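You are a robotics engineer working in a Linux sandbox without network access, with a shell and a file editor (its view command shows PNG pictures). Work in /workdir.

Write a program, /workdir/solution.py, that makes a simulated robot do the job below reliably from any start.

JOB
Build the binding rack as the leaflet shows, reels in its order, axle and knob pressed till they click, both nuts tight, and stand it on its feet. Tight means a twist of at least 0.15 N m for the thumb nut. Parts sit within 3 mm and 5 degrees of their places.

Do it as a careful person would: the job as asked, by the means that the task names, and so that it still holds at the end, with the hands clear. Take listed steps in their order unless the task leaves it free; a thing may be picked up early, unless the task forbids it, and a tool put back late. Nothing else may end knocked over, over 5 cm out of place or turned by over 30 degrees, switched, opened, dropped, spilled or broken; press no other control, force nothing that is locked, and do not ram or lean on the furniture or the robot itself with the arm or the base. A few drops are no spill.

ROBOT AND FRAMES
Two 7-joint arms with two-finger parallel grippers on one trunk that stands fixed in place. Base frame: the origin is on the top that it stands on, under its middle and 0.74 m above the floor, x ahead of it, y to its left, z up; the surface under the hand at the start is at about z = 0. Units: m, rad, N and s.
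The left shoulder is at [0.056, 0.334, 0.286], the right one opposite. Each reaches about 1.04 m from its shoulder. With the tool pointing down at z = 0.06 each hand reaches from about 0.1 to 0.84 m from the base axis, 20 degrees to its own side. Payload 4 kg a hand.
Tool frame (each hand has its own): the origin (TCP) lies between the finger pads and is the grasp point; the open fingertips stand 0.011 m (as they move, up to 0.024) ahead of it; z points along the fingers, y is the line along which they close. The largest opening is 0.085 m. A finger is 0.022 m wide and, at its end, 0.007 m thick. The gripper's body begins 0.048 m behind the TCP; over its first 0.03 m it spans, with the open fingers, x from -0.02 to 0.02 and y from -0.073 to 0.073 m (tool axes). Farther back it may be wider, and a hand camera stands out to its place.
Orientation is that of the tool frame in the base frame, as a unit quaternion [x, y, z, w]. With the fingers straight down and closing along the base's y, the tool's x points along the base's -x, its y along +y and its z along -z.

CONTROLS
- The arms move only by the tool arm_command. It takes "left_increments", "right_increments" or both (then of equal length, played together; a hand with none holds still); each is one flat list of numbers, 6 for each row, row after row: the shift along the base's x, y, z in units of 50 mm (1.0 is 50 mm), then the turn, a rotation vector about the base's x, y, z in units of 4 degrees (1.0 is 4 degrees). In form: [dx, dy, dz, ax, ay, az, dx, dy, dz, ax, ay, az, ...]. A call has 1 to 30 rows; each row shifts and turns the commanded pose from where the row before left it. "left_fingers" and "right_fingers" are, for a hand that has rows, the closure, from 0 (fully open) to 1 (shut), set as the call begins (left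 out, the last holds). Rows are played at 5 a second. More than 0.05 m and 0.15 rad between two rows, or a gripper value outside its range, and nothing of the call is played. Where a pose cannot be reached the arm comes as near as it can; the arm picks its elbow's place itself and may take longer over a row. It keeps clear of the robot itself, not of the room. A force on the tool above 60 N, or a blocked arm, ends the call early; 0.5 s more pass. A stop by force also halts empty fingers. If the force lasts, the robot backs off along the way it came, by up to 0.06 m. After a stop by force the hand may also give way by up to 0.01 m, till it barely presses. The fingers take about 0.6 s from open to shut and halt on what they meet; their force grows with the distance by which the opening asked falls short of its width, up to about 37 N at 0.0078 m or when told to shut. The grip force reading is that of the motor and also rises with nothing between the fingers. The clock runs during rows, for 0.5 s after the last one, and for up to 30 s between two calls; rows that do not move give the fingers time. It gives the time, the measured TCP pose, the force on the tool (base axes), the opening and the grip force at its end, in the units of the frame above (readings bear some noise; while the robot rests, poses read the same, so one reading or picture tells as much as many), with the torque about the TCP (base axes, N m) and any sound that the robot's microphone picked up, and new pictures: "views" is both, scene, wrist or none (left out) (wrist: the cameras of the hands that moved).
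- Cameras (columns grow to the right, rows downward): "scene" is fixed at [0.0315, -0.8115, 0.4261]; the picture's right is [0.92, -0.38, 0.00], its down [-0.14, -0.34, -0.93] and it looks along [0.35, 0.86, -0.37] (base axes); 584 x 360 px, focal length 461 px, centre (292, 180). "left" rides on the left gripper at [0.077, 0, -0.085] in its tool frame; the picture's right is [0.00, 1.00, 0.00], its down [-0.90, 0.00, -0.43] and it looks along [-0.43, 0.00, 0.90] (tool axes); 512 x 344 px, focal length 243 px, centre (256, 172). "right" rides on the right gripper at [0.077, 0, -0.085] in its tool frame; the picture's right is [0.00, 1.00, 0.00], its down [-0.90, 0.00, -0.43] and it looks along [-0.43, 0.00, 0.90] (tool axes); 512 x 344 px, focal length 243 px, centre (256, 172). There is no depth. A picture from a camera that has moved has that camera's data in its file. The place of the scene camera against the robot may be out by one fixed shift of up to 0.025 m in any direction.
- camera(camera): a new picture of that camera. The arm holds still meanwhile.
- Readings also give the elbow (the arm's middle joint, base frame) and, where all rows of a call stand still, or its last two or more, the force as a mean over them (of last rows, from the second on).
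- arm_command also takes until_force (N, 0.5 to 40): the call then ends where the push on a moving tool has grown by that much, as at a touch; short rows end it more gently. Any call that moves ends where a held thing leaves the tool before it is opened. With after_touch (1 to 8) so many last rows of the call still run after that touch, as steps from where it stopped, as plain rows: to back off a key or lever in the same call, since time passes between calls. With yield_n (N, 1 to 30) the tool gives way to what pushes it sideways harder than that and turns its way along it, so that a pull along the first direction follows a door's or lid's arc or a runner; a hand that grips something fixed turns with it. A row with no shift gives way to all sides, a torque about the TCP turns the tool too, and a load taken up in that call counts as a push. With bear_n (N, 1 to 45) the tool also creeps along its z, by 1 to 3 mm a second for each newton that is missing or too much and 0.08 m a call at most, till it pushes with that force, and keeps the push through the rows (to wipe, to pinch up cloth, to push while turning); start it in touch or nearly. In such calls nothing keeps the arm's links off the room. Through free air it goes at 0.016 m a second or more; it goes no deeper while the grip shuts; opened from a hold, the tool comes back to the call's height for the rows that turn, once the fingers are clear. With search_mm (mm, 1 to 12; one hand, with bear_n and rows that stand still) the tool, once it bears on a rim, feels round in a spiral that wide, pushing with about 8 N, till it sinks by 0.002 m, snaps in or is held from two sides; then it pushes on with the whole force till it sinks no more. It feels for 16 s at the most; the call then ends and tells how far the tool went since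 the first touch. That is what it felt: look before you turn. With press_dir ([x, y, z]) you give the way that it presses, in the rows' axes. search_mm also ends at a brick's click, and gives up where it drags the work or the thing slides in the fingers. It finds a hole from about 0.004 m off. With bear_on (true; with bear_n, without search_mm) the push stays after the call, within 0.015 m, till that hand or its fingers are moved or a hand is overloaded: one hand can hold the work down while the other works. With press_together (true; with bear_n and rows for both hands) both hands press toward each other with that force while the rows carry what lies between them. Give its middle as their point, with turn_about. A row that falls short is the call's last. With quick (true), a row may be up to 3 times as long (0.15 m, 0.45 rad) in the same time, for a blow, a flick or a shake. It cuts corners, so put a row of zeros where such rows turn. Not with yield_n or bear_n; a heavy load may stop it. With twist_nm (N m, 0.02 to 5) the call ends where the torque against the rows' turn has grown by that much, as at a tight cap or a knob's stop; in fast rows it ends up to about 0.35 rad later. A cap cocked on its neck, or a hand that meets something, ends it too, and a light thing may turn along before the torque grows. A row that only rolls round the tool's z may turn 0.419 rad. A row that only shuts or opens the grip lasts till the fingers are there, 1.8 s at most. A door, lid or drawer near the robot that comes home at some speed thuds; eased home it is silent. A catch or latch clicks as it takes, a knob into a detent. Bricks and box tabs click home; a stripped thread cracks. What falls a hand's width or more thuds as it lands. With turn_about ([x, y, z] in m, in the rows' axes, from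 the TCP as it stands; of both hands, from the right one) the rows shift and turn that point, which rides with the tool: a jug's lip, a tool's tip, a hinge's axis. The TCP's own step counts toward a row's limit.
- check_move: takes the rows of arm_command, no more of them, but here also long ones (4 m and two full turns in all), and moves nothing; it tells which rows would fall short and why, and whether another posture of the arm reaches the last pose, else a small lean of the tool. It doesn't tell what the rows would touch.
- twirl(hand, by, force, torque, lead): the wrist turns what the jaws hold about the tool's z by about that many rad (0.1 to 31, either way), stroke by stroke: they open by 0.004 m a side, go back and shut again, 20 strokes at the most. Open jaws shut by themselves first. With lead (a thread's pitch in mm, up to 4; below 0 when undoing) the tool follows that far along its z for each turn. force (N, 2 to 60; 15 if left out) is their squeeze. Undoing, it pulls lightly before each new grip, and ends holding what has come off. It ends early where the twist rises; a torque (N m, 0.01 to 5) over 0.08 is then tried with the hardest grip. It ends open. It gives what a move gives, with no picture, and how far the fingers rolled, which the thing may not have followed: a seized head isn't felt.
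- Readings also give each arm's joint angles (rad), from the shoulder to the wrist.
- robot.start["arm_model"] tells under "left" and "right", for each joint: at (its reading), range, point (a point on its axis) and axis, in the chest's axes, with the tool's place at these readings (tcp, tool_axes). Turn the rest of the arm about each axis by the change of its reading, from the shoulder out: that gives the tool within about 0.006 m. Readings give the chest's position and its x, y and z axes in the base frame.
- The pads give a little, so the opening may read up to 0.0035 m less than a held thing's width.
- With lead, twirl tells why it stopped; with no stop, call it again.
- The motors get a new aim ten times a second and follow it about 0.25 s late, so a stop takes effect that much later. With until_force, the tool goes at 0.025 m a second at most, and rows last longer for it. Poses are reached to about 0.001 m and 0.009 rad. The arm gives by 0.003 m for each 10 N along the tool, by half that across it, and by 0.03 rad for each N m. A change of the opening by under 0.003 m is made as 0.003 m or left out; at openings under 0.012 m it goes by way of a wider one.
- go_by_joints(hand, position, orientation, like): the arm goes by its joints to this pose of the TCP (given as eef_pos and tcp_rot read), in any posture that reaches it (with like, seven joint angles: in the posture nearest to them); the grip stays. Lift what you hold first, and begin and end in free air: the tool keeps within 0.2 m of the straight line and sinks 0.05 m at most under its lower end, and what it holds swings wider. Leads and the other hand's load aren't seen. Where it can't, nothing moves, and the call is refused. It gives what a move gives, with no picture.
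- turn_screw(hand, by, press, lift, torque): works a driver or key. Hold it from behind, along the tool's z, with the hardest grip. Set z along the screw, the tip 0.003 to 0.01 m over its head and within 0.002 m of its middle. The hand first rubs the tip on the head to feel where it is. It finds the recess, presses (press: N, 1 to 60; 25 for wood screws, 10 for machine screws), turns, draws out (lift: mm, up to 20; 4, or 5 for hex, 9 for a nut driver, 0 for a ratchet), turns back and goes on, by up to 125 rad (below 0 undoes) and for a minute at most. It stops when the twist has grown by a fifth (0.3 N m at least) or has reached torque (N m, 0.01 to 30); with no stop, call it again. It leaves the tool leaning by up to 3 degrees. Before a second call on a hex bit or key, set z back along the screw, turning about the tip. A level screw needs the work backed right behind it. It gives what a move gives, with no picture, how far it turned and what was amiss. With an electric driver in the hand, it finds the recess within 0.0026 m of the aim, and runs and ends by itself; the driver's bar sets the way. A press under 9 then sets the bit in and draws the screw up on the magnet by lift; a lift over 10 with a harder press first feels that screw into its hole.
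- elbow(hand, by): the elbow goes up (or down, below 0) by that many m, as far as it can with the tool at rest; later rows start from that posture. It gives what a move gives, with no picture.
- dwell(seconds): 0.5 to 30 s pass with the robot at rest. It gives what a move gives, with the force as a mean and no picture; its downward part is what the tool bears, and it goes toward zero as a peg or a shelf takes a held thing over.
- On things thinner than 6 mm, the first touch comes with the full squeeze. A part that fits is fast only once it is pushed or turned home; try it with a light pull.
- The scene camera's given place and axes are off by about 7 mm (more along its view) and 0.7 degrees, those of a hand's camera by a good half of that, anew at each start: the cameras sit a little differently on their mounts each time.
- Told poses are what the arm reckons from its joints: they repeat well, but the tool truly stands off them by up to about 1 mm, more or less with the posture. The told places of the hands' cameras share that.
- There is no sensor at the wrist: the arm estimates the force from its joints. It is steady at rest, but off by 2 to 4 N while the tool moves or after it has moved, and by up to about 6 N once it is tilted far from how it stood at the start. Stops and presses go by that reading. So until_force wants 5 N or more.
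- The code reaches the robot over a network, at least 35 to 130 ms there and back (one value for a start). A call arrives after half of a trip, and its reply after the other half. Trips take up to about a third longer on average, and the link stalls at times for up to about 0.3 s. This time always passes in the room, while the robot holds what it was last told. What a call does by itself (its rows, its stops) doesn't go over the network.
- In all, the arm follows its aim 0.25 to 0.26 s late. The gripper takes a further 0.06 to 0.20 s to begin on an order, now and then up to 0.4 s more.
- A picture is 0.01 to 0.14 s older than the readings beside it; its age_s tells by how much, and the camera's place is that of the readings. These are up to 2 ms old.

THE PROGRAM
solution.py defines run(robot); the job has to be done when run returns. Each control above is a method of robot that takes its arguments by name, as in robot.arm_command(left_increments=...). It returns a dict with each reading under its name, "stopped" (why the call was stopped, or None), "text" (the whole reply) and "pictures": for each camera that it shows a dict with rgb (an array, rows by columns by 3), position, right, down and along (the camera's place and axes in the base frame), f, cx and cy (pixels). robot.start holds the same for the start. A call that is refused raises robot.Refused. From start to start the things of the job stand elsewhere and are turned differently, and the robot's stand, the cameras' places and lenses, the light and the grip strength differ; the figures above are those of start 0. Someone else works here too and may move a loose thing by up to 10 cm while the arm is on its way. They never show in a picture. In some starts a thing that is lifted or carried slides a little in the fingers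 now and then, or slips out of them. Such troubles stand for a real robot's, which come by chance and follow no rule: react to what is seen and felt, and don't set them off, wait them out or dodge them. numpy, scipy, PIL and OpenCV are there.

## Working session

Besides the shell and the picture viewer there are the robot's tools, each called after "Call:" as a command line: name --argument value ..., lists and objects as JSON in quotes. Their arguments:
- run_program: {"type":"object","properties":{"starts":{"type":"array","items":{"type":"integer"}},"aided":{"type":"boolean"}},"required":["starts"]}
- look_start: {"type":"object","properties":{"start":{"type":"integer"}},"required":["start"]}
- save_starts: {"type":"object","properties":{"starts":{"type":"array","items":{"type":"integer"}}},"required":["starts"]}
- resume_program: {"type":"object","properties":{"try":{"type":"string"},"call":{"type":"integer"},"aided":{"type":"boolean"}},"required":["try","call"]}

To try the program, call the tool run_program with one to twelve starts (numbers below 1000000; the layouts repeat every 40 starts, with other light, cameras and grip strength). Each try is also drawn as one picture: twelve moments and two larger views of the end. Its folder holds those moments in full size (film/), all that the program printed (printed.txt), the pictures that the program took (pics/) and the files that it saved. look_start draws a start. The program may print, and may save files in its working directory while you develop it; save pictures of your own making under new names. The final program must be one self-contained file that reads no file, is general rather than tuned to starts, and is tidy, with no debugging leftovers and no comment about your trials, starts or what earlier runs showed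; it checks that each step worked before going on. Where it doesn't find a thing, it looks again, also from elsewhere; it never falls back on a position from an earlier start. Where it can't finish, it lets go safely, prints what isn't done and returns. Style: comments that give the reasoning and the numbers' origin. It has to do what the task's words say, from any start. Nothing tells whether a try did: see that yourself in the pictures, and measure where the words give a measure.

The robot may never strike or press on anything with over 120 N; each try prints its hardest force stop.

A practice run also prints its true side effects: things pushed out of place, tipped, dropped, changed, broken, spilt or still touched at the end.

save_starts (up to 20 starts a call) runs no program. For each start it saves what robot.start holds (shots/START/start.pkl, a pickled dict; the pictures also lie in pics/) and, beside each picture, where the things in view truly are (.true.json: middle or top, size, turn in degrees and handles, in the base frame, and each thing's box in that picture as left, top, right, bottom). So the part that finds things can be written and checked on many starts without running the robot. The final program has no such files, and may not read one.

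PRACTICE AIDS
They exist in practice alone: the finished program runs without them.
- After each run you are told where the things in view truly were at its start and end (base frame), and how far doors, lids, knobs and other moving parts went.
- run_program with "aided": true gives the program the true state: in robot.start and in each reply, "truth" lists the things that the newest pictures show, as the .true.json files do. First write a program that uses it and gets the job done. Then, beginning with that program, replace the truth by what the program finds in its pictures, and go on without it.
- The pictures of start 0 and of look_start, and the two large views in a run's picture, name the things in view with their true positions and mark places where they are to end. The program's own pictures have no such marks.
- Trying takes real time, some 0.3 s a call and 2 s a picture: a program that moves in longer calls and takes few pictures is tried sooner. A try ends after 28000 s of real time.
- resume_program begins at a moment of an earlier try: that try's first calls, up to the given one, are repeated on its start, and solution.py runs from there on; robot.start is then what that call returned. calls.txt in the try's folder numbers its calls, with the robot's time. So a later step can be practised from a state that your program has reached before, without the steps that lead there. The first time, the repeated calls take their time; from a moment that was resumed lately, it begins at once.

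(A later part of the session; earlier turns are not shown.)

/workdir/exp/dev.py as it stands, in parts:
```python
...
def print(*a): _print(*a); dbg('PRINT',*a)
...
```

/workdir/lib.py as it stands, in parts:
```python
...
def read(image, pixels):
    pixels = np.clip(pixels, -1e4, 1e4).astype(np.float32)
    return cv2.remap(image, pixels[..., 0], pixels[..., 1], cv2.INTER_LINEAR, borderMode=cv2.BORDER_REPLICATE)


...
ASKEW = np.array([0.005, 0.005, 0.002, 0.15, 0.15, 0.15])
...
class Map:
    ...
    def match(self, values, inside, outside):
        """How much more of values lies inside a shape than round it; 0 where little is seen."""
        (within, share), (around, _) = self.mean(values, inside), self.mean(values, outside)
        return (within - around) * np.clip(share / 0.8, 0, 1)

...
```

Call:
run_program --starts '[0,1,2,3,4,5,6,7,8,9,10,12]' --aided true

```text
start 0: the program ran to its end; ended at 2591 s after 1641 calls; force stops 0; side effects: br spacer4 on the floor; picture: runs/028_start0/film.png
truly, at the start (base frame, m): rack frame middle [0.291, 0.066, 0.107], turned 92.0 degrees; spacer ring middle [0.42, -0.174, 0.005], turned 16.0 degrees; binding reel middle [0.168, -0.228, 0.015], turned 67.0 degrees; spacer ring middle [0.197, -0.053, 0.005], turned 90.0 degrees; binding reel middle [0.371, -0.259, 0.015], turned -16.0 degrees; spacer ring middle [0.431, -0.421, 0.005], turned 173.0 degrees; binding reel middle [0.155, -0.135, 0.015], turned 23.0 degrees; spacer ring middle [0.408, 0.02, 0.005], turned -145.0 degrees; binding reel middle [0.374, -0.071, 0.015], turned 26.0 degrees; spacer ring middle [0.236, -0.292, 0.005], turned -77.0 degrees; rail sleeve middle [0.474, 0.337, 0.06], turned -89.0 degrees; rail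 sleeve middle [0.475, 0.287, 0.06], turned -89.0 degrees; rail sleeve middle [0.475, 0.237, 0.06], turned -89.0 degrees; rail sleeve middle [0.476, 0.187, 0.06], turned -89.0 degrees; end cheek middle [0.241, 0.253, 0.007], turned -74.0 degrees; reel axle middle [0.473, 0.39, 0.11], turned -89.0 degrees
truly, at the end (base frame, m): 
Mishap: the left hand fell short of its goal
Mishap: no free way leads to the place for the sleeve
Mishap: the frame has been moved
Mishap: the frame is no longer where it was
Mishap: the hands cannot get at the spacer as they need to
Mishap: cannot be taken
Mishap: cannot be taken
Mishap: the axle is no longer where it was
Mishap: the fingers did not close on the axle
The rack is built and stands on its feet.

start 1: the program ran to its end; ended at 1317 s after 808 calls; force stops 2, the hardest at 74 N; side effects: none; picture: runs/028_start1/film.png
truly, at the start (base frame, m): rack frame middle [0.339, 0.13, 0.107], turned -173.0 degrees; spacer ring middle [-0.019, -0.086, 0.005], turned -150.0 degrees; binding reel middle [0.269, -0.019, 0.015], turned 72.0 degrees; spacer ring middle [0.183, 0.129, 0.005], turned -135.0 degrees; binding reel middle [0.29, -0.21, 0.015], turned -77.0 degrees; spacer ring middle [0.077, 0.03, 0.005], turned -149.0 degrees; binding reel middle [0.041, -0.227, 0.015], turned -158.0 degrees; spacer ring middle [0.07, -0.156, 0.005], turned -63.0 degrees; binding reel middle [0.155, -0.185, 0.015], turned 110.0 degrees; spacer ring middle [0.366, -0.025, 0.005], turned -150.0 degrees; rail sleeve middle [0.349, 0.419, 0.06], turned -107.0 degrees; rail sleeve middle [0.334, 0.372, 0.06], turned -107.0 degrees; rail sleeve middle [0.319, 0.324, 0.06], turned -107.0 degrees; rail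 sleeve middle [0.304, 0.276, 0.06], turned -107.0 degrees; end cheek middle [0.173, 0.616, 0.007], turned 167.0 degrees; reel axle middle [0.365, 0.47, 0.11], turned -107.0 degrees
truly, at the end (base frame, m): rack frame middle [0.339, 0.13, 0.107], turned -173.0 degrees; spacer ring middle [-0.019, -0.086, 0.005], turned -150.0 degrees; binding reel middle [0.279, -0.132, 0.015], turned 74.0 degrees; spacer ring middle [0.183, 0.129, 0.005], turned -135.0 degrees; binding reel middle [0.29, -0.21, 0.015], turned -77.0 degrees; spacer ring middle [0.077, 0.03, 0.005], turned -149.0 degrees; binding reel middle [0.2, -0.1, 0.015], turned -148.0 degrees; spacer ring middle [0.07, -0.156, 0.005], turned -63.0 degrees; binding reel middle [0.314, -0.09, 0.015], turned -16.0 degrees; spacer ring middle [0.361, 0.0, 0.005], turned -129.0 degrees; rail sleeve middle [0.352, 0.415, 0.06], turned -38.0 degrees; rail sleeve middle [0.337, 0.367, 0.06], turned 94.0 degrees; rail sleeve middle [0.321, 0.32, 0.06], turned -108.0 degrees; rail sleeve middle [0.305, 0.273, 0.06], turned -108.0 degrees; end cheek middle [0.173, 0.616, 0.007], turned 167.0 degrees; reel axle middle [0.381, -0.091, 0.007], turned 27.0 degrees
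Mishap: the teal reel does not come to rest in its place
Mishap: the axle does not come to rest in its place
Mishap: the axle is no longer where it was
Mishap: the axle does not come to rest in its place
Mishap: the right arm was stopped (right hand): the force on the tool passed its limit at 74 N (the readings are from after the stop); the commanded pose is now the measured one
Mishap: the axle does not come to rest in its place
The rack is built and stands on its feet.

start 2: the program ran to its end; ended at 1941 s after 1142 calls; force stops 0; side effects: none; picture: runs/028_start2/film.png
truly, at the start (base frame, m): rack frame middle [0.39, 0.083, 0.107], turned -87.0 degrees; spacer ring middle [0.471, -0.274, 0.005], turned 38.0 degrees; binding reel middle [0.221, -0.153, 0.015], turned 92.0 degrees; spacer ring middle [0.345, -0.116, 0.005], turned 119.0 degrees; binding reel middle [0.214, -0.072, 0.015], turned -110.0 degrees; spacer ring middle [0.484, 0.149, 0.005], turned 7.0 degrees; binding reel middle [0.306, -0.248, 0.015], turned -67.0 degrees; spacer ring middle [0.127, -0.198, 0.005], turned -21.0 degrees; binding reel middle [0.388, -0.256, 0.015], turned 0.0 degrees; spacer ring middle [0.447, -0.173, 0.005], turned 167.0 degrees; rail sleeve middle [0.419, 0.429, 0.06], turned -100.0 degrees; rail sleeve middle [0.41, 0.38, 0.06], turned -100.0 degrees; rail sleeve middle [0.401, 0.33, 0.06], turned -100.0 degrees; rail sleeve middle [0.392, 0.281, 0.06], turned -100.0 degrees; end cheek middle [0.181, 0.111, 0.007], turned -86.0 degrees; reel axle middle [0.429, 0.481, 0.11], turned -100.0 degrees
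truly, at the end (base frame, m): rack frame middle [0.361, 0.15, 0.107], turned -180.0 degrees; spacer ring middle [0.392, 0.202, 0.019], turned 42.0 degrees; binding reel middle [0.221, -0.153, 0.015], turned 92.0 degrees; spacer ring middle [0.439, -0.15, 0.005], turned 69.0 degrees; binding reel middle [0.214, -0.072, 0.015], turned -110.0 degrees; spacer ring middle [0.52, 0.158, 0.005], turned -4.0 degrees; binding reel middle [0.306, -0.248, 0.015], turned -67.0 degrees; spacer ring middle [0.127, -0.198, 0.005], turned -21.0 degrees; binding reel middle [0.385, -0.258, 0.015], turned 1.0 degrees; spacer ring middle [0.36, -0.051, 0.005], turned -9.0 degrees; rail sleeve middle [0.419, 0.428, 0.06], turned -32.0 degrees; rail sleeve middle [0.409, 0.379, 0.06], turned -82.0 degrees; rail sleeve middle [0.399, 0.331, 0.06], turned -101.0 degrees; rail sleeve middle [0.39, 0.282, 0.06], turned -101.0 degrees; end cheek middle [0.2, 0.05, 0.007], turned -180.0 degrees; reel axle middle [0.545, 0.325, 0.007], turned -119.0 degrees
Mishap: the fingers did not close on the nut
Mishap: the fingers did not close on the nut
Mishap: the spacer is no longer where it was
Mishap: the hands cannot get at the nut as they need to
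Mishap: the hands cannot get at the axle as they need to
Mishap: the hands cannot get at the axle as they need to
Mishap: cannot be taken
Mishap: the hands cannot get at the spacer as they need to
The rack is built and stands on its feet.

start 3: the program ran to its end; ended at 1566 s after 828 calls; force stops 0; side effects: none; picture: runs/028_start3/film.png
truly, at the start (base frame, m): rack frame middle [0.338, 0.154, 0.107], turned -8.0 degrees; spacer ring middle [0.453, 0.211, 0.005], turned 10.0 degrees; binding reel middle [0.117, -0.063, 0.015], turned -56.0 degrees; spacer ring middle [0.158, -0.254, 0.005], turned -127.0 degrees; binding reel middle [0.342, -0.231, 0.015], turned 154.0 degrees; spacer ring middle [0.189, -0.084, 0.005], turned 37.0 degrees; binding reel middle [0.15, 0.146, 0.015], turned 64.0 degrees; spacer ring middle [0.374, -0.154, 0.005], turned 88.0 degrees; binding reel middle [0.41, -0.073, 0.015], turned -18.0 degrees; spacer ring middle [0.331, -0.063, 0.005], turned -5.0 degrees; rail sleeve middle [0.401, 0.434, 0.06], turned -84.0 degrees; rail sleeve middle [0.407, 0.384, 0.06], turned -84.0 degrees; rail sleeve middle [0.412, 0.334, 0.06], turned -84.0 degrees; rail sleeve middle [0.417, 0.285, 0.06], turned -84.0 degrees; end cheek middle [0.222, 0.339, 0.007], turned 180.0 degrees; reel axle middle [0.396, 0.486, 0.11], turned -84.0 degrees
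truly, at the end (base frame, m): rack frame middle [0.336, 0.155, 0.107], turned -9.0 degrees; spacer ring middle [0.36, -0.149, 0.005], turned 156.0 degrees; binding reel middle [0.34, 0.187, 0.042], turned -24.0 degrees; spacer ring middle [0.158, -0.254, 0.005], turned -127.0 degrees; binding reel middle [0.32, -0.249, 0.015], turned -117.0 degrees; binding reel middle [0.441, -0.25, 0.015], turned -41.0 degrees; spacer ring middle [0.291, 0.151, 0.011], turned 164.0 degrees; binding reel middle [0.358, 0.135, 0.029], turned -97.0 degrees; spacer ring middle [0.48, -0.3, 0.005], turned -21.0 degrees; rail sleeve middle [0.4, 0.433, 0.06], turned -84.0 degrees; rail sleeve middle [0.405, 0.384, 0.06], turned -24.0 degrees; rail sleeve middle [0.41, 0.334, 0.06], turned -119.0 degrees; rail sleeve middle [0.416, 0.284, 0.06], turned -84.0 degrees; end cheek middle [0.319, -0.1, 0.007], turned 135.0 degrees; reel axle middle [0.341, 0.188, 0.108], turned -144.0 degrees; thumb nut middle [0.259, 0.461, 0.007], turned 26.0 degrees
Mishap: the spacer slipped out of the left hand
Mishap: the left hand fell short of its goal
Mishap: cannot be taken
Mishap: the spacer is no longer where it was
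Mishap: the hands cannot get at the knob as they need to
Mishap: the spacer is no longer where it was
Mishap: the fingers did not close on the spacer
Mishap: the hands cannot get at the purple reel as they need to
The rack is built and stands on its feet.

start 4: the program ran to its end; ended at 2780 s after 1867 calls; force stops 0; side effects: none; picture: runs/028_start4/film.png
truly, at the start (base frame, m): rack frame middle [0.374, 0.139, 0.107], turned -10.0 degrees; spacer ring middle [0.101, -0.006, 0.005], turned -163.0 degrees; binding reel middle [0.287, -0.273, 0.015], turned 171.0 degrees; spacer ring middle [0.114, -0.15, 0.005], turned -57.0 degrees; binding reel middle [0.458, -0.226, 0.015], turned 46.0 degrees; spacer ring middle [0.215, 0.043, 0.005], turned 111.0 degrees; binding reel middle [0.149, 0.091, 0.015], turned 10.0 degrees; spacer ring middle [0.331, -0.339, 0.005], turned -90.0 degrees; binding reel middle [0.316, -0.138, 0.015], turned 55.0 degrees; spacer ring middle [0.447, -0.053, 0.005], turned -73.0 degrees; rail sleeve middle [0.514, 0.441, 0.06], turned -97.0 degrees; rail sleeve middle [0.509, 0.392, 0.06], turned -97.0 degrees; rail sleeve middle [0.503, 0.342, 0.06], turned -97.0 degrees; rail sleeve middle [0.497, 0.292, 0.06], turned -97.0 degrees; end cheek middle [0.183, 0.456, 0.007], turned 85.0 degrees; reel axle middle [0.521, 0.494, 0.11], turned -97.0 degrees
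truly, at the end (base frame, m): rack frame middle [0.373, 0.143, 0.107], turned -9.0 degrees; spacer ring middle [0.361, -0.25, 0.005], turned 129.0 degrees; binding reel middle [0.378, 0.177, 0.042], turned -150.0 degrees; spacer ring middle [0.114, -0.15, 0.005], turned -57.0 degrees; binding reel middle [0.458, -0.226, 0.015], turned 46.0 degrees; binding reel middle [0.441, -0.099, 0.015], turned -80.0 degrees; spacer ring middle [0.331, -0.339, 0.005], turned -90.0 degrees; binding reel middle [0.321, -0.2, 0.015], turned -147.0 degrees; spacer ring middle [0.401, 0.001, 0.011], turned -89.0 degrees; rail sleeve middle [0.325, 0.139, 0.02], turned -130.0 degrees; rail sleeve middle [0.509, 0.392, 0.06], turned -97.0 degrees; rail sleeve middle [0.338, 0.153, 0.019], turned 26.0 degrees; rail sleeve middle [0.515, 0.442, 0.06], turned 136.0 degrees; end cheek middle [0.283, -0.099, 0.007], turned -135.0 degrees; reel axle middle [0.378, 0.176, 0.108], turned -143.0 degrees; thumb nut middle [0.2, 0.05, 0.007], turned -98.0 degrees
Mishap: the hands cannot get at the nut as they need to
Mishap: the hands cannot get at the nut as they need to
Mishap: the nut is no longer where it was
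Mishap: the hands cannot get at the sleeve as they need to
Mishap: cannot be taken
Mishap: the hands cannot get at the sleeve as they need to
Mishap: cannot be taken
Mishap: cannot be taken
Mishap: cannot be taken
Mishap: cannot be taken
Mishap: cannot be taken
The rack is built and stands on its feet.

start 5: the program ran to its end; ended at 1248 s after 623 calls; force stops 0; side effects: none; picture: runs/028_start5/film.png
truly, at the start (base frame, m): rack frame middle [0.293, -0.08, 0.107], turned -180.0 degrees; spacer ring middle [0.315, -0.192, 0.005], turned -72.0 degrees; binding reel middle [0.359, -0.405, 0.015], turned 13.0 degrees; spacer ring middle [0.402, -0.093, 0.005], turned -153.0 degrees; binding reel middle [0.217, -0.397, 0.015], turned 131.0 degrees; spacer ring middle [0.284, -0.315, 0.005], turned -153.0 degrees; binding reel middle [0.153, -0.281, 0.015], turned -83.0 degrees; spacer ring middle [0.273, -0.246, 0.005], turned -163.0 degrees; binding reel middle [0.385, -0.224, 0.015], turned 21.0 degrees; spacer ring middle [0.301, -0.526, 0.005], turned 168.0 degrees; rail sleeve middle [0.442, 0.262, 0.06], turned -96.0 degrees; rail sleeve middle [0.437, 0.212, 0.06], turned -96.0 degrees; rail sleeve middle [0.431, 0.163, 0.06], turned -96.0 degrees; rail sleeve middle [0.426, 0.113, 0.06], turned -96.0 degrees; end cheek middle [0.126, 0.188, 0.007], turned -155.0 degrees; reel axle middle [0.447, 0.315, 0.11], turned -96.0 degrees
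truly, at the end (base frame, m): rack frame middle [0.293, -0.08, 0.107], turned -180.0 degrees; spacer ring middle [0.2, 0.2, 0.005], turned -103.0 degrees; binding reel middle [0.359, -0.405, 0.015], turned 13.0 degrees; spacer ring middle [0.36, 0.201, 0.005], turned -9.0 degrees; binding reel middle [0.217, -0.397, 0.015], turned 131.0 degrees; spacer ring middle [0.239, 0.251, 0.005], turned 142.0 degrees; binding reel middle [0.2, -0.3, 0.015], turned -82.0 degrees; spacer ring middle [0.361, 0.25, 0.005], turned 66.0 degrees; binding reel middle [0.36, -0.3, 0.015], turned -8.0 degrees; spacer ring middle [0.32, 0.3, 0.005], turned 145.0 degrees; rail sleeve middle [0.44, 0.249, 0.06], turned -96.0 degrees; rail sleeve middle [0.435, 0.199, 0.06], turned 18.0 degrees; rail sleeve middle [0.431, 0.151, 0.06], turned -114.0 degrees; rail sleeve middle [0.425, 0.101, 0.06], turned -89.0 degrees; end cheek middle [0.069, 0.191, 0.007], turned -156.0 degrees; reel axle middle [0.445, 0.302, 0.11], turned -96.0 degrees
Mishap: cannot be taken
Mishap: cannot be taken
Mishap: the hands cannot get at the knob as they need to
Mishap: the sleeve does not come to rest in its place
Mishap: no free way leads to the place for the sleeve
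The rack is built and stands on its feet.

start 6: the program ran to its end; ended at 2086 s after 1313 calls; force stops 0; side effects: none; picture: runs/028_start6/film.png
truly, at the start (base frame, m): rack frame middle [0.196, 0.331, 0.107], turned 3.0 degrees; spacer ring middle [0.221, -0.211, 0.005], turned -129.0 degrees; spacer ring middle [0.386, 0.173, 0.005], turned -102.0 degrees; binding reel middle [0.394, -0.18, 0.015], turned 154.0 degrees; spacer ring middle [0.287, 0.078, 0.005], turned -64.0 degrees; binding reel middle [0.233, -0.123, 0.015], turned -48.0 degrees; spacer ring middle [0.403, -0.343, 0.005], turned -131.0 degrees; binding reel middle [0.395, 0.019, 0.015], turned 11.0 degrees; spacer ring middle [0.202, 0.018, 0.005], turned 125.0 degrees; rail sleeve middle [0.414, 0.455, 0.06], turned -88.0 degrees; rail sleeve middle [0.416, 0.405, 0.06], turned -88.0 degrees; rail sleeve middle [0.417, 0.355, 0.06], turned -88.0 degrees; rail sleeve middle [0.418, 0.305, 0.06], turned -88.0 degrees; end cheek middle [0.194, 0.14, 0.007], turned -90.0 degrees; reel axle middle [0.413, 0.508, 0.11], turned -88.0 degrees; thumb nut middle [0.495, 0.297, 0.007], turned 153.0 degrees
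truly, at the end (base frame, m): rack frame middle [0.2, 0.25, 0.107], turned 45.0 degrees; spacer ring middle [0.232, 0.113, 0.005], turned -63.0 degrees; binding reel middle [0.078, -0.2, 0.015], turned 10.0 degrees; spacer ring middle [0.4, 0.05, 0.005], turned -171.0 degrees; binding reel middle [0.394, -0.18, 0.015], turned 154.0 degrees; spacer ring middle [0.36, 0.199, 0.011], turned -90.0 degrees; binding reel middle [0.233, -0.123, 0.015], turned -48.0 degrees; spacer ring middle [0.281, 0.1, 0.005], turned -83.0 degrees; binding reel middle [0.36, 0.0, 0.015], turned 95.0 degrees; spacer ring middle [0.4, -0.1, 0.005], turned 64.0 degrees; rail sleeve middle [0.414, 0.455, 0.06], turned -89.0 degrees; rail sleeve middle [0.416, 0.405, 0.06], turned -89.0 degrees; rail sleeve middle [0.417, 0.355, 0.06], turned -89.0 degrees; rail sleeve middle [0.24, 0.248, 0.058], turned -56.0 degrees; end cheek middle [0.28, -0.05, 0.007], turned -135.0 degrees; reel axle middle [0.308, 0.136, 0.012], turned -146.0 degrees
Mishap: cannot be taken
Mishap: the fingers did not close on the nut
Mishap: the hands cannot get at the sleeve as they need to
Mishap: the spacer is no longer where it was
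Mishap: the hands cannot get at the axle as they need to
Mishap: cannot be taken
Mishap: cannot be taken
Mishap: cannot be taken
Mishap: cannot be taken
Mishap: cannot be taken
The rack is built and stands on its feet.

start 7: the program ran to its end; ended at 1531 s after 766 calls; force stops 0; side effects: br knob is still touched; picture: runs/028_start7/film.png
truly, at the start (base frame, m): rack frame middle [0.259, 0.052, 0.107], turned -90.0 degrees; spacer ring middle [0.324, -0.22, 0.005], turned 36.0 degrees; binding reel middle [0.301, -0.317, 0.015], turned -42.0 degrees; spacer ring middle [0.125, 0.079, 0.005], turned -39.0 degrees; binding reel middle [0.245, -0.09, 0.015], turned -67.0 degrees; spacer ring middle [0.303, 0.227, 0.005], turned -177.0 degrees; binding reel middle [0.094, 0.006, 0.015], turned -71.0 degrees; spacer ring middle [0.032, -0.106, 0.005], turned 134.0 degrees; binding reel middle [0.121, -0.21, 0.015], turned -54.0 degrees; spacer ring middle [0.39, -0.014, 0.005], turned -7.0 degrees; rail sleeve middle [0.4, 0.366, 0.06], turned -77.0 degrees; rail sleeve middle [0.411, 0.317, 0.06], turned -77.0 degrees; rail sleeve middle [0.422, 0.268, 0.06], turned -77.0 degrees; rail sleeve middle [0.433, 0.219, 0.06], turned -77.0 degrees; end cheek middle [0.184, 0.458, 0.007], turned 92.0 degrees; reel axle middle [0.388, 0.417, 0.11], turned -77.0 degrees
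truly, at the end (base frame, m): rack frame middle [0.241, 0.349, 0.107], turned -90.0 degrees; spacer ring middle [0.324, -0.22, 0.005], turned 36.0 degrees; binding reel middle [0.321, -0.052, 0.015], turned -165.0 degrees; spacer ring middle [0.4, 0.05, 0.005], turned 52.0 degrees; binding reel middle [0.235, -0.12, 0.015], turned -51.0 degrees; spacer ring middle [0.241, -0.201, 0.005], turned -176.0 degrees; binding reel middle [0.094, 0.006, 0.015], turned -71.0 degrees; spacer ring middle [0.032, -0.106, 0.005], turned 134.0 degrees; binding reel middle [0.121, -0.21, 0.015], turned -54.0 degrees; spacer ring middle [0.365, -0.094, 0.005], turned -53.0 degrees; rail sleeve middle [0.4, 0.366, 0.06], turned -77.0 degrees; rail sleeve middle [0.411, 0.317, 0.06], turned -77.0 degrees; rail sleeve middle [0.422, 0.268, 0.06], turned -77.0 degrees; rail sleeve middle [0.355, -0.115, 0.009], turned -133.0 degrees; end cheek middle [0.241, 0.2, 0.007], turned -135.0 degrees; reel axle middle [0.388, 0.417, 0.11], turned -77.0 degrees
Mishap: the hands cannot get at the sleeve as they need to
Mishap: cannot be taken
Mishap: the right hand fell short of its goal
Mishap: no free way leads to the place for the knob
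Mishap: there is no place to put the knob down
Mishap: there is no place to put the knob down
Mishap: there is no place to put the knob down
The rack is built and stands on its feet.

start 8: the program ran to its end; ended at 249 s after 130 calls; force stops 0; side effects: none; picture: runs/028_start8/film.png
truly, at the start (base frame, m): rack frame middle [0.266, 0.158, 0.107], turned 26.0 degrees; spacer ring middle [0.403, 0.218, 0.005], turned 127.0 degrees; binding reel middle [0.374, -0.188, 0.015], turned 164.0 degrees; spacer ring middle [0.283, 0.007, 0.005], turned -178.0 degrees; binding reel middle [0.333, -0.318, 0.015], turned -140.0 degrees; spacer ring middle [0.223, 0.041, 0.005], turned 94.0 degrees; binding reel middle [0.09, -0.217, 0.015], turned 108.0 degrees; spacer ring middle [0.227, -0.01, 0.005], turned 66.0 degrees; binding reel middle [0.43, -0.281, 0.015], turned -37.0 degrees; spacer ring middle [0.283, -0.096, 0.005], turned -142.0 degrees; rail sleeve middle [0.426, 0.468, 0.06], turned -109.0 degrees; rail sleeve middle [0.41, 0.42, 0.06], turned -109.0 degrees; rail sleeve middle [0.394, 0.373, 0.06], turned -109.0 degrees; rail sleeve middle [0.378, 0.326, 0.06], turned -109.0 degrees; end cheek middle [0.218, 0.501, 0.007], turned -62.0 degrees; reel axle middle [0.443, 0.518, 0.11], turned -109.0 degrees
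truly, at the end (base frame, m): rack frame middle [0.201, 0.198, 0.107], turned 0.0 degrees; spacer ring middle [0.484, 0.297, 0.005], turned -25.0 degrees; binding reel middle [0.374, -0.188, 0.015], turned 164.0 degrees; spacer ring middle [0.283, 0.007, 0.005], turned -178.0 degrees; binding reel middle [0.333, -0.318, 0.015], turned -140.0 degrees; spacer ring middle [0.223, 0.041, 0.005], turned 94.0 degrees; binding reel middle [0.09, -0.217, 0.015], turned 108.0 degrees; spacer ring middle [0.227, -0.01, 0.005], turned 66.0 degrees; binding reel middle [0.43, -0.281, 0.015], turned -37.0 degrees; spacer ring middle [0.283, -0.096, 0.005], turned -142.0 degrees; rail sleeve middle [0.426, 0.467, 0.06], turned -131.0 degrees; rail sleeve middle [0.431, 0.485, 0.06], turned -121.0 degrees; rail sleeve middle [0.414, 0.437, 0.06], turned -108.0 degrees; rail sleeve middle [0.398, 0.389, 0.06], turned -109.0 degrees; end cheek middle [0.218, 0.501, 0.007], turned -62.0 degrees; reel axle middle [0.463, 0.581, 0.11], turned -109.0 degrees
The rack is built and stands on its feet.

start 9: the program ran to its end; ended at 2394 s after 1523 calls; force stops 0; side effects: none; picture: runs/028_start9/film.png
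truly, at the start (base frame, m): rack frame middle [0.423, 0.102, 0.107], turned -91.0 degrees; spacer ring middle [0.428, -0.003, 0.005], turned 6.0 degrees; binding reel middle [0.236, 0.03, 0.015], turned 45.0 degrees; spacer ring middle [0.295, -0.081, 0.005], turned 148.0 degrees; binding reel middle [0.44, -0.267, 0.015], turned -110.0 degrees; spacer ring middle [0.158, -0.292, 0.005], turned 66.0 degrees; binding reel middle [0.279, -0.281, 0.015], turned -102.0 degrees; spacer ring middle [0.214, -0.208, 0.005], turned 97.0 degrees; binding reel middle [0.281, 0.173, 0.015], turned 34.0 degrees; spacer ring middle [0.341, -0.178, 0.005], turned 30.0 degrees; rail sleeve middle [0.446, 0.412, 0.06], turned -91.0 degrees; rail sleeve middle [0.445, 0.362, 0.06], turned -91.0 degrees; rail sleeve middle [0.445, 0.312, 0.06], turned -91.0 degrees; rail sleeve middle [0.444, 0.262, 0.06], turned -91.0 degrees; end cheek middle [0.638, 0.283, 0.007], turned -108.0 degrees; reel axle middle [0.446, 0.465, 0.11], turned -91.0 degrees
truly, at the end (base frame, m): rack frame middle [0.423, 0.103, 0.107], turned -91.0 degrees; binding reel middle [0.456, 0.102, 0.042], turned 148.0 degrees; spacer ring middle [0.28, -0.2, 0.005], turned -142.0 degrees; binding reel middle [0.44, -0.267, 0.015], turned -110.0 degrees; spacer ring middle [0.158, -0.292, 0.005], turned 66.0 degrees; binding reel middle [0.279, -0.281, 0.015], turned -102.0 degrees; spacer ring middle [0.241, 0.101, 0.005], turned 172.0 degrees; binding reel middle [0.32, -0.05, 0.015], turned -30.0 degrees; spacer ring middle [0.439, -0.05, 0.011], turned 90.0 degrees; rail sleeve middle [0.447, 0.412, 0.06], turned -38.0 degrees; rail sleeve middle [0.445, 0.362, 0.06], turned -91.0 degrees; rail sleeve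 middle [0.445, 0.313, 0.06], turned -81.0 degrees; rail sleeve middle [0.444, 0.262, 0.06], turned -91.0 degrees; end cheek middle [0.201, -0.101, 0.007], turned -135.0 degrees; reel axle middle [0.456, 0.102, 0.108], turned -136.0 degrees; thumb nut middle [0.395, 0.08, 0.021], turned -7.0 degrees
Mishap: cannot be taken
Mishap: the hands cannot get at the nut as they need to
Mishap: cannot be taken
Mishap: cannot be taken
Mishap: cannot be taken
Mishap: cannot be taken
Mishap: cannot be taken
The rack is built and stands on its feet.

start 10: the program ran to its end; ended at 1695 s after 942 calls; force stops 0; side effects: none; picture: runs/028_start10/film.png
truly, at the start (base frame, m): rack frame middle [0.196, -0.11, 0.107], turned 123.0 degrees; spacer ring middle [0.244, -0.238, 0.005], turned -74.0 degrees; binding reel middle [0.219, -0.415, 0.015], turned 129.0 degrees; spacer ring middle [0.319, -0.134, 0.005], turned 122.0 degrees; binding reel middle [0.466, -0.562, 0.015], turned -142.0 degrees; spacer ring middle [0.317, -0.294, 0.005], turned 143.0 degrees; binding reel middle [0.336, -0.502, 0.015], turned -161.0 degrees; spacer ring middle [0.345, -0.186, 0.005], turned -134.0 degrees; binding reel middle [0.214, -0.526, 0.015], turned -170.0 degrees; spacer ring middle [0.398, -0.264, 0.005], turned 29.0 degrees; rail sleeve middle [0.427, 0.21, 0.06], turned -110.0 degrees; rail sleeve middle [0.411, 0.163, 0.06], turned -110.0 degrees; rail sleeve middle [0.377, 0.069, 0.06], turned -110.0 degrees; end cheek middle [0.084, 0.174, 0.007], turned -74.0 degrees; reel axle middle [0.445, 0.26, 0.11], turned -110.0 degrees; thumb nut middle [0.523, 0.307, 0.007], turned 165.0 degrees
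truly, at the end (base frame, m): 
Mishap: the nut is no longer where it was
Mishap: the nut is no longer where it was
Mishap: cannot be taken
Mishap: the hands cannot get at the nut as they need to
The rack is built and stands on its feet.

start 12: the program ran to its end; ended at 1870 s after 1101 calls; force stops 0; side effects: none; picture: runs/028_start12/film.png
truly, at the start (base frame, m): rack frame middle [0.393, 0.178, 0.107], turned -89.0 degrees; spacer ring middle [0.358, -0.056, 0.005], turned 55.0 degrees; binding reel middle [0.473, -0.214, 0.015], turned 78.0 degrees; spacer ring middle [0.293, -0.156, 0.005], turned 77.0 degrees; binding reel middle [0.112, -0.018, 0.015], turned -43.0 degrees; spacer ring middle [0.224, 0.068, 0.005], turned -85.0 degrees; binding reel middle [0.115, -0.175, 0.015], turned 29.0 degrees; spacer ring middle [0.493, 0.145, 0.005], turned 76.0 degrees; binding reel middle [0.221, 0.162, 0.015], turned -71.0 degrees; spacer ring middle [0.343, -0.268, 0.005], turned 26.0 degrees; rail sleeve middle [0.463, 0.504, 0.06], turned -64.0 degrees; rail sleeve middle [0.485, 0.46, 0.06], turned -64.0 degrees; rail sleeve middle [0.507, 0.415, 0.06], turned -64.0 degrees; rail sleeve middle [0.529, 0.37, 0.06], turned -64.0 degrees; end cheek middle [0.203, 0.302, 0.007], turned -177.0 degrees; reel axle middle [0.439, 0.552, 0.11], turned -64.0 degrees
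truly, at the end (base frame, m): rack frame middle [0.393, 0.178, 0.107], turned -89.0 degrees; spacer ring middle [0.32, -0.05, 0.005], turned 85.0 degrees; binding reel middle [0.44, 0.049, 0.015], turned 116.0 degrees; spacer ring middle [0.199, 0.001, 0.011], turned 90.0 degrees; binding reel middle [0.321, 0.051, 0.015], turned -103.0 degrees; spacer ring middle [0.44, -0.049, 0.005], turned -114.0 degrees; binding reel middle [0.4, -0.149, 0.015], turned -30.0 degrees; spacer ring middle [0.493, 0.145, 0.005], turned 76.0 degrees; binding reel middle [0.2, -0.25, 0.015], turned -12.0 degrees; spacer ring middle [0.343, -0.268, 0.005], turned 26.0 degrees; rail sleeve middle [0.463, 0.504, 0.06], turned -64.0 degrees; rail sleeve middle [0.485, 0.46, 0.06], turned -64.0 degrees; rail sleeve middle [0.507, 0.415, 0.06], turned -64.0 degrees; rail sleeve middle [0.529, 0.37, 0.06], turned -64.0 degrees; end cheek middle [0.203, 0.302, 0.007], turned -177.0 degrees; reel axle middle [0.439, 0.552, 0.11], turned -64.0 degrees
Mishap: the knob is no longer where it was
Mishap: cannot be taken
Mishap: the hands cannot get at the knob as they need to
Mishap: cannot be taken
Mishap: cannot be taken
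Mishap: cannot be taken
Mishap: cannot be taken
Mishap: cannot be taken
The rack is built and stands on its feet.
```

```bash
cd /workdir && cat > dsum.py <<'E'
import sys,glob,re
for d in sorted(glob.glob('/workdir/runs/%s_*'%sys.argv[1]),key=lambda d:int(d.split('start')[1])):
    print('=====',d.split('/')[-1]); n='0'; out=''
    for l in open(d+'/dev.txt').read().splitlines():
        m=re.match(r'  (\d+) t',l)
        if m: n=m[1]
        if l.startswith('#### cycle'): print(out) if out else 0; out='c%s@%s '%(l[11:],n)
        elif l.startswith('#### drop'): out+='over '+l.split('over ')[1].split(' [')[0]+' '
        elif l.startswith('####'): out+=' '+l[5:60]
        elif l.startswith('    find ->'):
            m=re.search(r'\[(.*?)\] tilt (\d+) (ASKEW)? *(\w+)? *(est-true \[(.*?)\] tilt (\S+))?',l)
            e=max(abs(float(x)) for x in m[6].split()) if m[6] else -1
            out+=' F%s(%s%s z%.0f%s e%.0f/%s)'%(n,m[2],'A' if m[3] else '',float(m[1].split()[2])*1000,' '+m[4] if m[4] not in(None,'None') else '',e,m[7])
        elif l.startswith('== rescue'): out+=' R'
        elif l.startswith('    rescue ->'): out+='+' if 'True' in l else '-'
        elif l.startswith('== make_room'): out+=' M'
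        elif l.startswith('PRINT Mishap'): out+=' {%s %s}'%(n,l[14:60])
        elif l.startswith('real'): out+=' | '+l
    print(out)
E
python dsum.py 028
```

```text
===== 028_start0
c0 nut@22 over spacer  F52(0 z6 e-1/None) OK nut
c1 sleeve@89 over spacer  F123(0 z44 e0/0) OK sleeve
c2 purple reel@158 over frame  F193(0A z30 e1/0) R F232(0 z15 e0/0)+ OK purple reel
c3 sleeve@259 over frame  F293(180A z58 e1/0) R F339(0 z44 e0/0)+ OK sleeve
c4 spacer@371 over nut  F405(0 z5 e1/0) OK spacer
c5 sleeve@433 over frame  F465(180A z58 e0/0) R F507(0 z44 e0/0)+ OK sleeve
c6 spacer@539  FAILED spacer the spacer is no longer where it was
c7 sleeve@543 over frame  F572(90 z9 e1/90) M {594 the left hand fell short of its goal} OK sleeve
c8 purple reel@630 over red reel  F659(1A z17 e-1/None) R F694(0 z15 e1/180)+ OK purple reel
c9 sleeve@723 over frame  F758(90 z9 e1/90) M R F797(90 z9 e1/90)+ {816 no free way leads to the place for the sleeve} F840(0 z44 e0/0) OK sleeve
c10 spacer@872 over frame  F904(124A z20 e271/0) R- M R- M R- M R- {964 the frame has been moved} R- M R- {981 the frame is no longer where it was} F991(0 z7 e13/9) R- M R- {991 the hands cannot get at the spacer as they nee} FAILED spacer that did not get better with more tries
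c11 spacer@991 over purple reel  F1023(2A z6 e1/0) R F1060(0 z5 e1/0)+ OK spacer
c12 axle@1087 over cheek  F1118(94A z15 e3/94) R F1156(90 z7 e1/91)+ M R F1195(90 z7 e1/91)+ M R F1230(90 z7 e1/91)+ M R F1267(90 z7 e1/91)+ M R F1302(90 z7 e1/91)+ {1302 cannot be taken} M R F1338(90 z7 e1/91)+ M R F1377(90 z7 e1/91)+ M R F1412(90 z7 e2/91)+ M R F1450(90 z7 e1/91)+ {1450 cannot be taken} M R F1489(90 z7 e1/91)+ M R F1528(90 z7 e2/91)+ M M R {1561 the axle is no longer where it was} F1572(91A z10 e-1/None) R {1588 the fingers did not close on the axle} F1599(90 z7 e-1/None) OK axle | real 3085 s, cpu 325 s
===== 028_start1
c0 knob@22 over yellow reel  F51(0 z10 e-1/None) OK knob
c1 sleeve@78 over purple reel  F111(90 z9 e0/90) M OK sleeve
c2 cheek@170  no plan
c3 spacer@170 over frame  F199(0 z5 e0/0) OK spacer
c4 knob@226 over frame  F256(0 z10 e-1/None) OK knob
c5 cheek@285  no plan
c6 nut@285 over spacer  F312(0 z6 e-1/None) OK nut
c7 teal reel@339 over knob  F369(0 z15 e0/0) {391 the teal reel does not come to rest in its pla} F409(0 z15 e0/0) OK teal reel
c8 purple reel@443  FAILED purple reel the fingers did not close on the pur
c9 axle@462 over spacer  F499(90 z7 e3/91) M R F548(90 z7 e2/91)+ {600 the axle does not come to rest in its place} F623(90 z7 e2/91) {630 the axle is no longer where it was} F641(90 z7 e2/91) {696 the axle does not come to rest in its place} {720 the right arm was stopped (right hand): the fo} F731(90 z7 e2/91) {782 the axle does not come to rest in its place} FAILED axle that did not get better with more tries | real 1686 s, cpu 57 s
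===== 028_start2
c0 spacer@22 over spacer  F53(0 z5 e0/0) OK spacer
c1 cheek@83 over spacer  F116(0 z7 e1/0) OK cheek
c2 sleeve@149 over spacer  F184(0 z44 e1/0) OK sleeve
c3 sleeve@215 over frame  F243(90 z9 e0/90) M OK sleeve
c4 knob@302 over purple reel  F333(0 z10 e-1/None) OK knob
c5 nut@366 over purple reel  F399(30A z41 e-1/None) R F448(0 z6 e-1/None)+ OK nut
c6 nut@483 over spacer  F516(90 z13 e-1/None) M OK nut
c7 spacer@573 over frame  F601(0 z5 e0/0) OK spacer
c8 nut@634 over frame  F664(30A z14 e-1/None) R {679 the fingers did not close on the nut} F690(56A z20 e-1/None) R {704 the fingers did not close on the nut} F715(39A z19 e-1/None) R- M R- M {747 the spacer is no longer where it was} F758(0 z5 e1/0) R- M R- {758 the hands cannot get at the nut as they need t} FAILED nut that did not get better with more tries
c9 spacer@758 over frame  F789(4A z18 e0/0) R F831(0 z5 e2/0)+ OK spacer
c10 sleeve@860 over frame  F890(0 z44 e1/180) OK sleeve
c11 axle@922 over holder  F951(90 z7 e111/91) M R- M R- {971 the hands cannot get at the axle as they need } F981(90 z7 e111/91) M R- {981 the hands cannot get at the axle as they need } FAILED axle that did not get better with more tries
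c12 spacer@981 over frame  F1010(15A z21 e2/0) R- M R- M R- M R- M R- {1113 cannot be taken} R- M R- M R- {1140 the hands cannot get at the spacer as they nee} FAILED spacer that did not get better with more tries | real 2580 s, cpu 436 s
===== 028_start3
 {71 the spacer slipped out of the left hand} F81(0 z5 e0/0)
c0 sleeve@147 over knob  F177(0 z44 e0/0) OK sleeve
c2 nut@208 over teal reel  F237(0 z6 e-1/None) OK nut
c3 sleeve@264 over purple reel  F295(0 z44 e0/0) OK sleeve
c4 knob@326 over frame  F359(4A z7 e-1/None) R {380 the left hand fell short of its goal} F414(9A z6 e-1/None) R- M R- M R- M R- M R- {527 cannot be taken} R- M R- M R- M R- {582 the spacer is no longer where it was} F593(55A z17 e141/0) R- R- M R- {593 the hands cannot get at the knob as they need } FAILED knob that did not get better with more tries
c6 spacer@593 over frame  F629(0 z5 e1/0) OK spacer
c7 purple reel@661 over frame  F692(1A z30 e1/0) R- M R- M R- M R- {757 the spacer is no longer where it was} F768(108A z50 e28/0) R- R {782 the fingers did not close on the spacer} F793(38A z11 e1/141) R- R- M R- M {826 the hands cannot get at the purple reel as the} FAILED purple reel that did not get better with more tr | real 2368 s, cpu 441 s
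===== 028_start4
c0 nut@116 over holder  F142(27A z25 e-1/None) R- M R- M {172 the hands cannot get at the nut as they need t} F181(28A z28 e-1/None) R- M R- {181 the hands cannot get at the nut as they need t} FAILED nut that did not get better with more tries
c1 sleeve@181 over frame  F210(77A z18 e0/102) R- M R- M R- M R- M R- {300 the nut is no longer where it was} F314(0 z6 e-1/None) R- M R- M R- M R- M R- {397 the hands cannot get at the sleeve as they nee} FAILED sleeve that did not get better with more tries
c2 purple reel@397 over yellow reel  F422(0 z15 e-1/None) OK purple reel
c3 nut@454 over frame  F488(0 z6 e-1/None) OK nut
c4 teal reel@518 over frame  F559(16A z23 e0/17) R F598(0 z15 e1/0)+ OK teal reel
c5 sleeve@625 over cheek  F660(90 z9 e1/90) M R- M R F730(0 z44 e1/180)+ OK sleeve
c6 sleeve@762 over frame  F811(106A z20 e1/104) R- M R- M R- M R- M R- {919 cannot be taken} R- M R- {919 the hands cannot get at the sleeve as they nee} FAILED sleeve that did not get better with more tries
c7 nut@919 over yellow reel  F945(29A z12 e-1/None) R F993(0 z6 e-1/None)+ OK nut
c8 spacer@1020 over spacer  F1051(90 z12 e0/90) M R F1093(90 z12 e1/90)+ M R F1134(90 z12 e1/90)+ M R F1172(90 z12 e1/90)+ M R F1210(90 z12 e1/90)+ {1210 cannot be taken} M R F1248(90 z12 e0/90)+ M R F1286(90 z12 e1/90)+ M R F1326(90 z12 e0/90)+ M R F1368(90 z12 e0/90)+ {1368 cannot be taken} M R F1414(90 z12 e1/90)+ M R F1457(90 z12 e1/90)+ M R F1498(90 z12 e0/90)+ M R F1538(90 z12 e1/90)+ {1538 cannot be taken} M R F1578(90 z12 e0/90)+ M R F1618(90 z12 e0/90)+ M R F1656(90 z12 e0/90)+ M R F1698(90 z12 e1/90)+ {1698 cannot be taken} M R F1741(90 z12 e1/90)+ M R F1782(90 z12 e1/90)+ M R F1821(90 z12 e0/90)+ M R F1863(90 z12 e0/90)+ {1863 cannot be taken} FAILED spacer that did not get better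 with more tries | real 3249 s, cpu 277 s
===== 028_start5
c0 spacer@23 over frame  F53(0 z5 e-1/None) M R F91(0 z5 e1/180)+ OK spacer
c1 knob@118 over frame  F156(4A z26 e-1/None) R- M R- M R- M R- M R- {276 cannot be taken} R- M R- M R- M R- M R- {390 cannot be taken} R- M R- M R- {418 the hands cannot get at the knob as they need } FAILED knob that did not get better with more tries
c2 sleeve@418 over spacer  F445(0 z44 e1/0) OK sleeve
c3 sleeve@478 over spacer  F505(90 z9 e0/90) {557 the sleeve does not come to rest in its place} {560 no free way leads to the place for the sleeve} F582(0 z44 e1/0) OK sleeve | real 2435 s, cpu 618 s
===== 028_start6
c0 purple reel@22 over frame  F52(0 z15 e1/0) OK purple reel
c1 sleeve@81 over frame  F113(1A z57 e1/0) R- M R- M R- M R- M R- {237 cannot be taken} R- M R- {248 the fingers did not close on the nut} F259(0 z6 e1/0) R- M R- M R- M R- {321 the hands cannot get at the sleeve as they nee} FAILED sleeve that did not get better with more tries
c2 spacer@321 over nut  F350(0 z5 e0/0) OK spacer
c3 spacer@377 over frame  F409(0 z5 e0/0) OK spacer
c4 axle@436 over frame  F487(90 z7 e200/94) M R- M R- M R- {534 the spacer is no longer where it was} F545(0 z5 e1/0) M R- {545 the hands cannot get at the axle as they need } FAILED axle that did not get better with more tries
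c5 spacer@545 over teal reel  F576(90 z12 e0/90) M R F615(90 z12 e0/90)+ M R F650(90 z12 e1/90)+ M R F685(90 z12 e1/90)+ M R F724(90 z12 e1/90)+ {724 cannot be taken} M R F759(90 z12 e0/90)+ M R F794(90 z12 e0/90)+ M R F829(90 z12 e0/90)+ M R F864(90 z12 e0/90)+ {864 cannot be taken} M R F901(90 z12 e1/90)+ M R F936(90 z12 e1/90)+ M R F975(90 z12 e1/90)+ M R F1010(90 z12 e0/90)+ {1010 cannot be taken} M R F1045(90 z12 e0/90)+ M R F1082(90 z12 e1/90)+ M R F1117(90 z12 e1/90)+ M R F1154(90 z12 e1/90)+ {1154 cannot be taken} M R F1196(90 z12 e1/90)+ M R F1236(90 z12 e1/90)+ M R F1275(90 z12 e0/90)+ M R F1310(90 z12 e0/90)+ {1310 cannot be taken} FAILED spacer that did not get better with more tries | real 2716 s, cpu 354 s
===== 028_start7
c0 red reel@22 over frame  F51(90 z28 e1/90) OK red reel
c1 nut@82 over red reel  F117(0 z6 e-1/None) M R F155(28A z11 e-1/None)+ OK nut
c2 cheek@187 over nut  F217(0 z7 e1/0) OK cheek
c3 knob@244 over frame  F277(1A z24 e-1/None) R F315(0 z10 e-1/None)+ OK knob
c4 sleeve@342 over spacer  F419(0 z44 e375/0) M R- M R- M R- {485 the hands cannot get at the sleeve as they nee} F553(6A z48 e105/0) R- M R- M R- M R- M R- {679 cannot be taken} FAILED sleeve that did not get better with more tries
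c5 knob@679 over frame  F706(152A z10 e-1/None) R- M R- M R {750 the right hand fell short of its goal} {757 no free way leads to the place for the knob} {757 there is no place to put the knob down} {757 there is no place to put the knob down} {757 there is no place to put the knob down} FAILED knob that did not get better with more tries | real 2126 s, cpu 367 s
===== 028_start8
c0 nut@22  FAILED nut the nut is no longer where it was
c1 sleeve@30 over frame  F60(90 z9 e0/90) M OK sleeve
c2 axle@121  FAILED axle the axle is no longer where it was | real 318 s, cpu 15 s
===== 028_start9
c0 sleeve@117 over holder  F143(0 z44 e1/0) OK sleeve
c1 knob@171 over spacer  F202(0 z10 e-1/None) OK knob
c2 cheek@231 over knob  F268(0 z7 e0/0) OK cheek
c3 nut@298 over spacer  F333(0 z6 e-1/None) OK nut
c4 sleeve@360 over frame  F390(90 z9 e1/90) OK sleeve
c5 nut@418 over frame  F453(22A z23 e-1/None) R- M R- M R- M R- M R- {562 cannot be taken} R- M R- M R- {586 the hands cannot get at the nut as they need t} FAILED nut that did not get better with more tries
c6 spacer@586 over holder  F614(0 z5 e0/0) OK spacer
c7 purple reel@642 over knob  F671(90 z28 e1/90) M R F711(90 z28 e1/90)+ OK purple reel
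c8 spacer@743 over frame  F775(90 z12 e0/90) M R F817(90 z12 e1/90)+ M R F854(90 z12 e1/90)+ M R F890(90 z12 e1/90)+ M R F929(90 z12 e1/90)+ {929 cannot be taken} M R F965(90 z12 e1/90)+ M R F1009(90 z12 e1/90)+ M R F1044(90 z12 e1/90)+ M R F1080(90 z12 e1/90)+ {1080 cannot be taken} M R F1118(90 z12 e1/90)+ M R F1155(90 z12 e1/90)+ M R F1190(90 z12 e2/90)+ M R F1227(90 z12 e1/90)+ {1227 cannot be taken} M R F1263(90 z12 e1/90)+ M R F1298(90 z12 e1/90)+ M R F1337(90 z12 e1/90)+ M R F1373(90 z12 e1/90)+ {1373 cannot be taken} M R F1408(90 z12 e1/90)+ M R F1448(90 z12 e0/90)+ M R F1483(90 z12 e1/90)+ M R F1519(90 z12 e2/90)+ {1519 cannot be taken} FAILED spacer that did not get better with more tries | real 3081 s, cpu 321 s
===== 028_start10
c0 teal reel@132 over frame  F181(0 z15 e1/0) OK teal reel
c1 sleeve@211 over frame  F245(0 z44 e1/0) OK sleeve
c2 nut@282 over frame  F317(29A z26 e-1/None) R- M R- M R- M {398 the nut is no longer where it was} F413(41A z24 e-1/None) R- M {435 the nut is no longer where it was} F451(33A z25 e-1/None) R- M R- M R- M R- M R- {574 cannot be taken} R- M R- {574 the hands cannot get at the nut as they need t} FAILED nut that did not get better with more tries
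c3 sleeve@574 over frame  F610(0 z44 e1/0) OK sleeve
c4 purple reel@642 over spacer  F674(0 z15 e1/180) M R F715(0 z15 e1/180)+ OK purple reel
c5 purple reel@751 over spacer  F783(0 z15 e1/180) M R F827(0 z15 e1/180)+ OK purple reel
c6 teal reel@860 over frame  F888(0 z15 e-1/None) M OK teal reel | real 2436 s, cpu 395 s
===== 028_start12
c0 red reel@22 over frame  F53(0 z15 e0/0) OK red reel
c1 knob@82 over yellow reel  F133(153A z200 e-1/None) R {137 the knob is no longer where it was} F166(126A z13 e-1/None) R- M R- M R- M R- M R- {279 cannot be taken} R- M R- M R- M R- {332 the hands cannot get at the knob as they need } FAILED knob that did not get better with more tries
c3 spacer@332 over red reel  F362(90 z12 e0/90) M R F402(90 z12 e1/90)+ M R F437(90 z12 e1/90)+ M R F476(90 z12 e1/90)+ M R F511(90 z12 e1/90)+ {511 cannot be taken} M R F548(90 z12 e1/90)+ M R F583(90 z12 e1/90)+ M R F618(90 z12 e1/90)+ M R F653(90 z12 e1/90)+ {653 cannot be taken} M R F690(90 z12 e1/90)+ M R F725(90 z12 e1/90)+ M R F769(90 z12 e1/90)+ M R F804(90 z12 e1/90)+ {804 cannot be taken} M R F839(90 z12 e1/90)+ M R F874(90 z12 e1/90)+ M R F909(90 z12 e1/90)+ M R F950(90 z12 e1/90)+ {950 cannot be taken} M R F990(90 z12 e1/90)+ M R F1025(90 z12 e1/90)+ M R F1062(90 z12 e1/90)+ M R F1097(90 z12 e1/90)+ {1097 cannot be taken} FAILED spacer that did not get better with more tries | real 2426 s, cpu 299 s
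```

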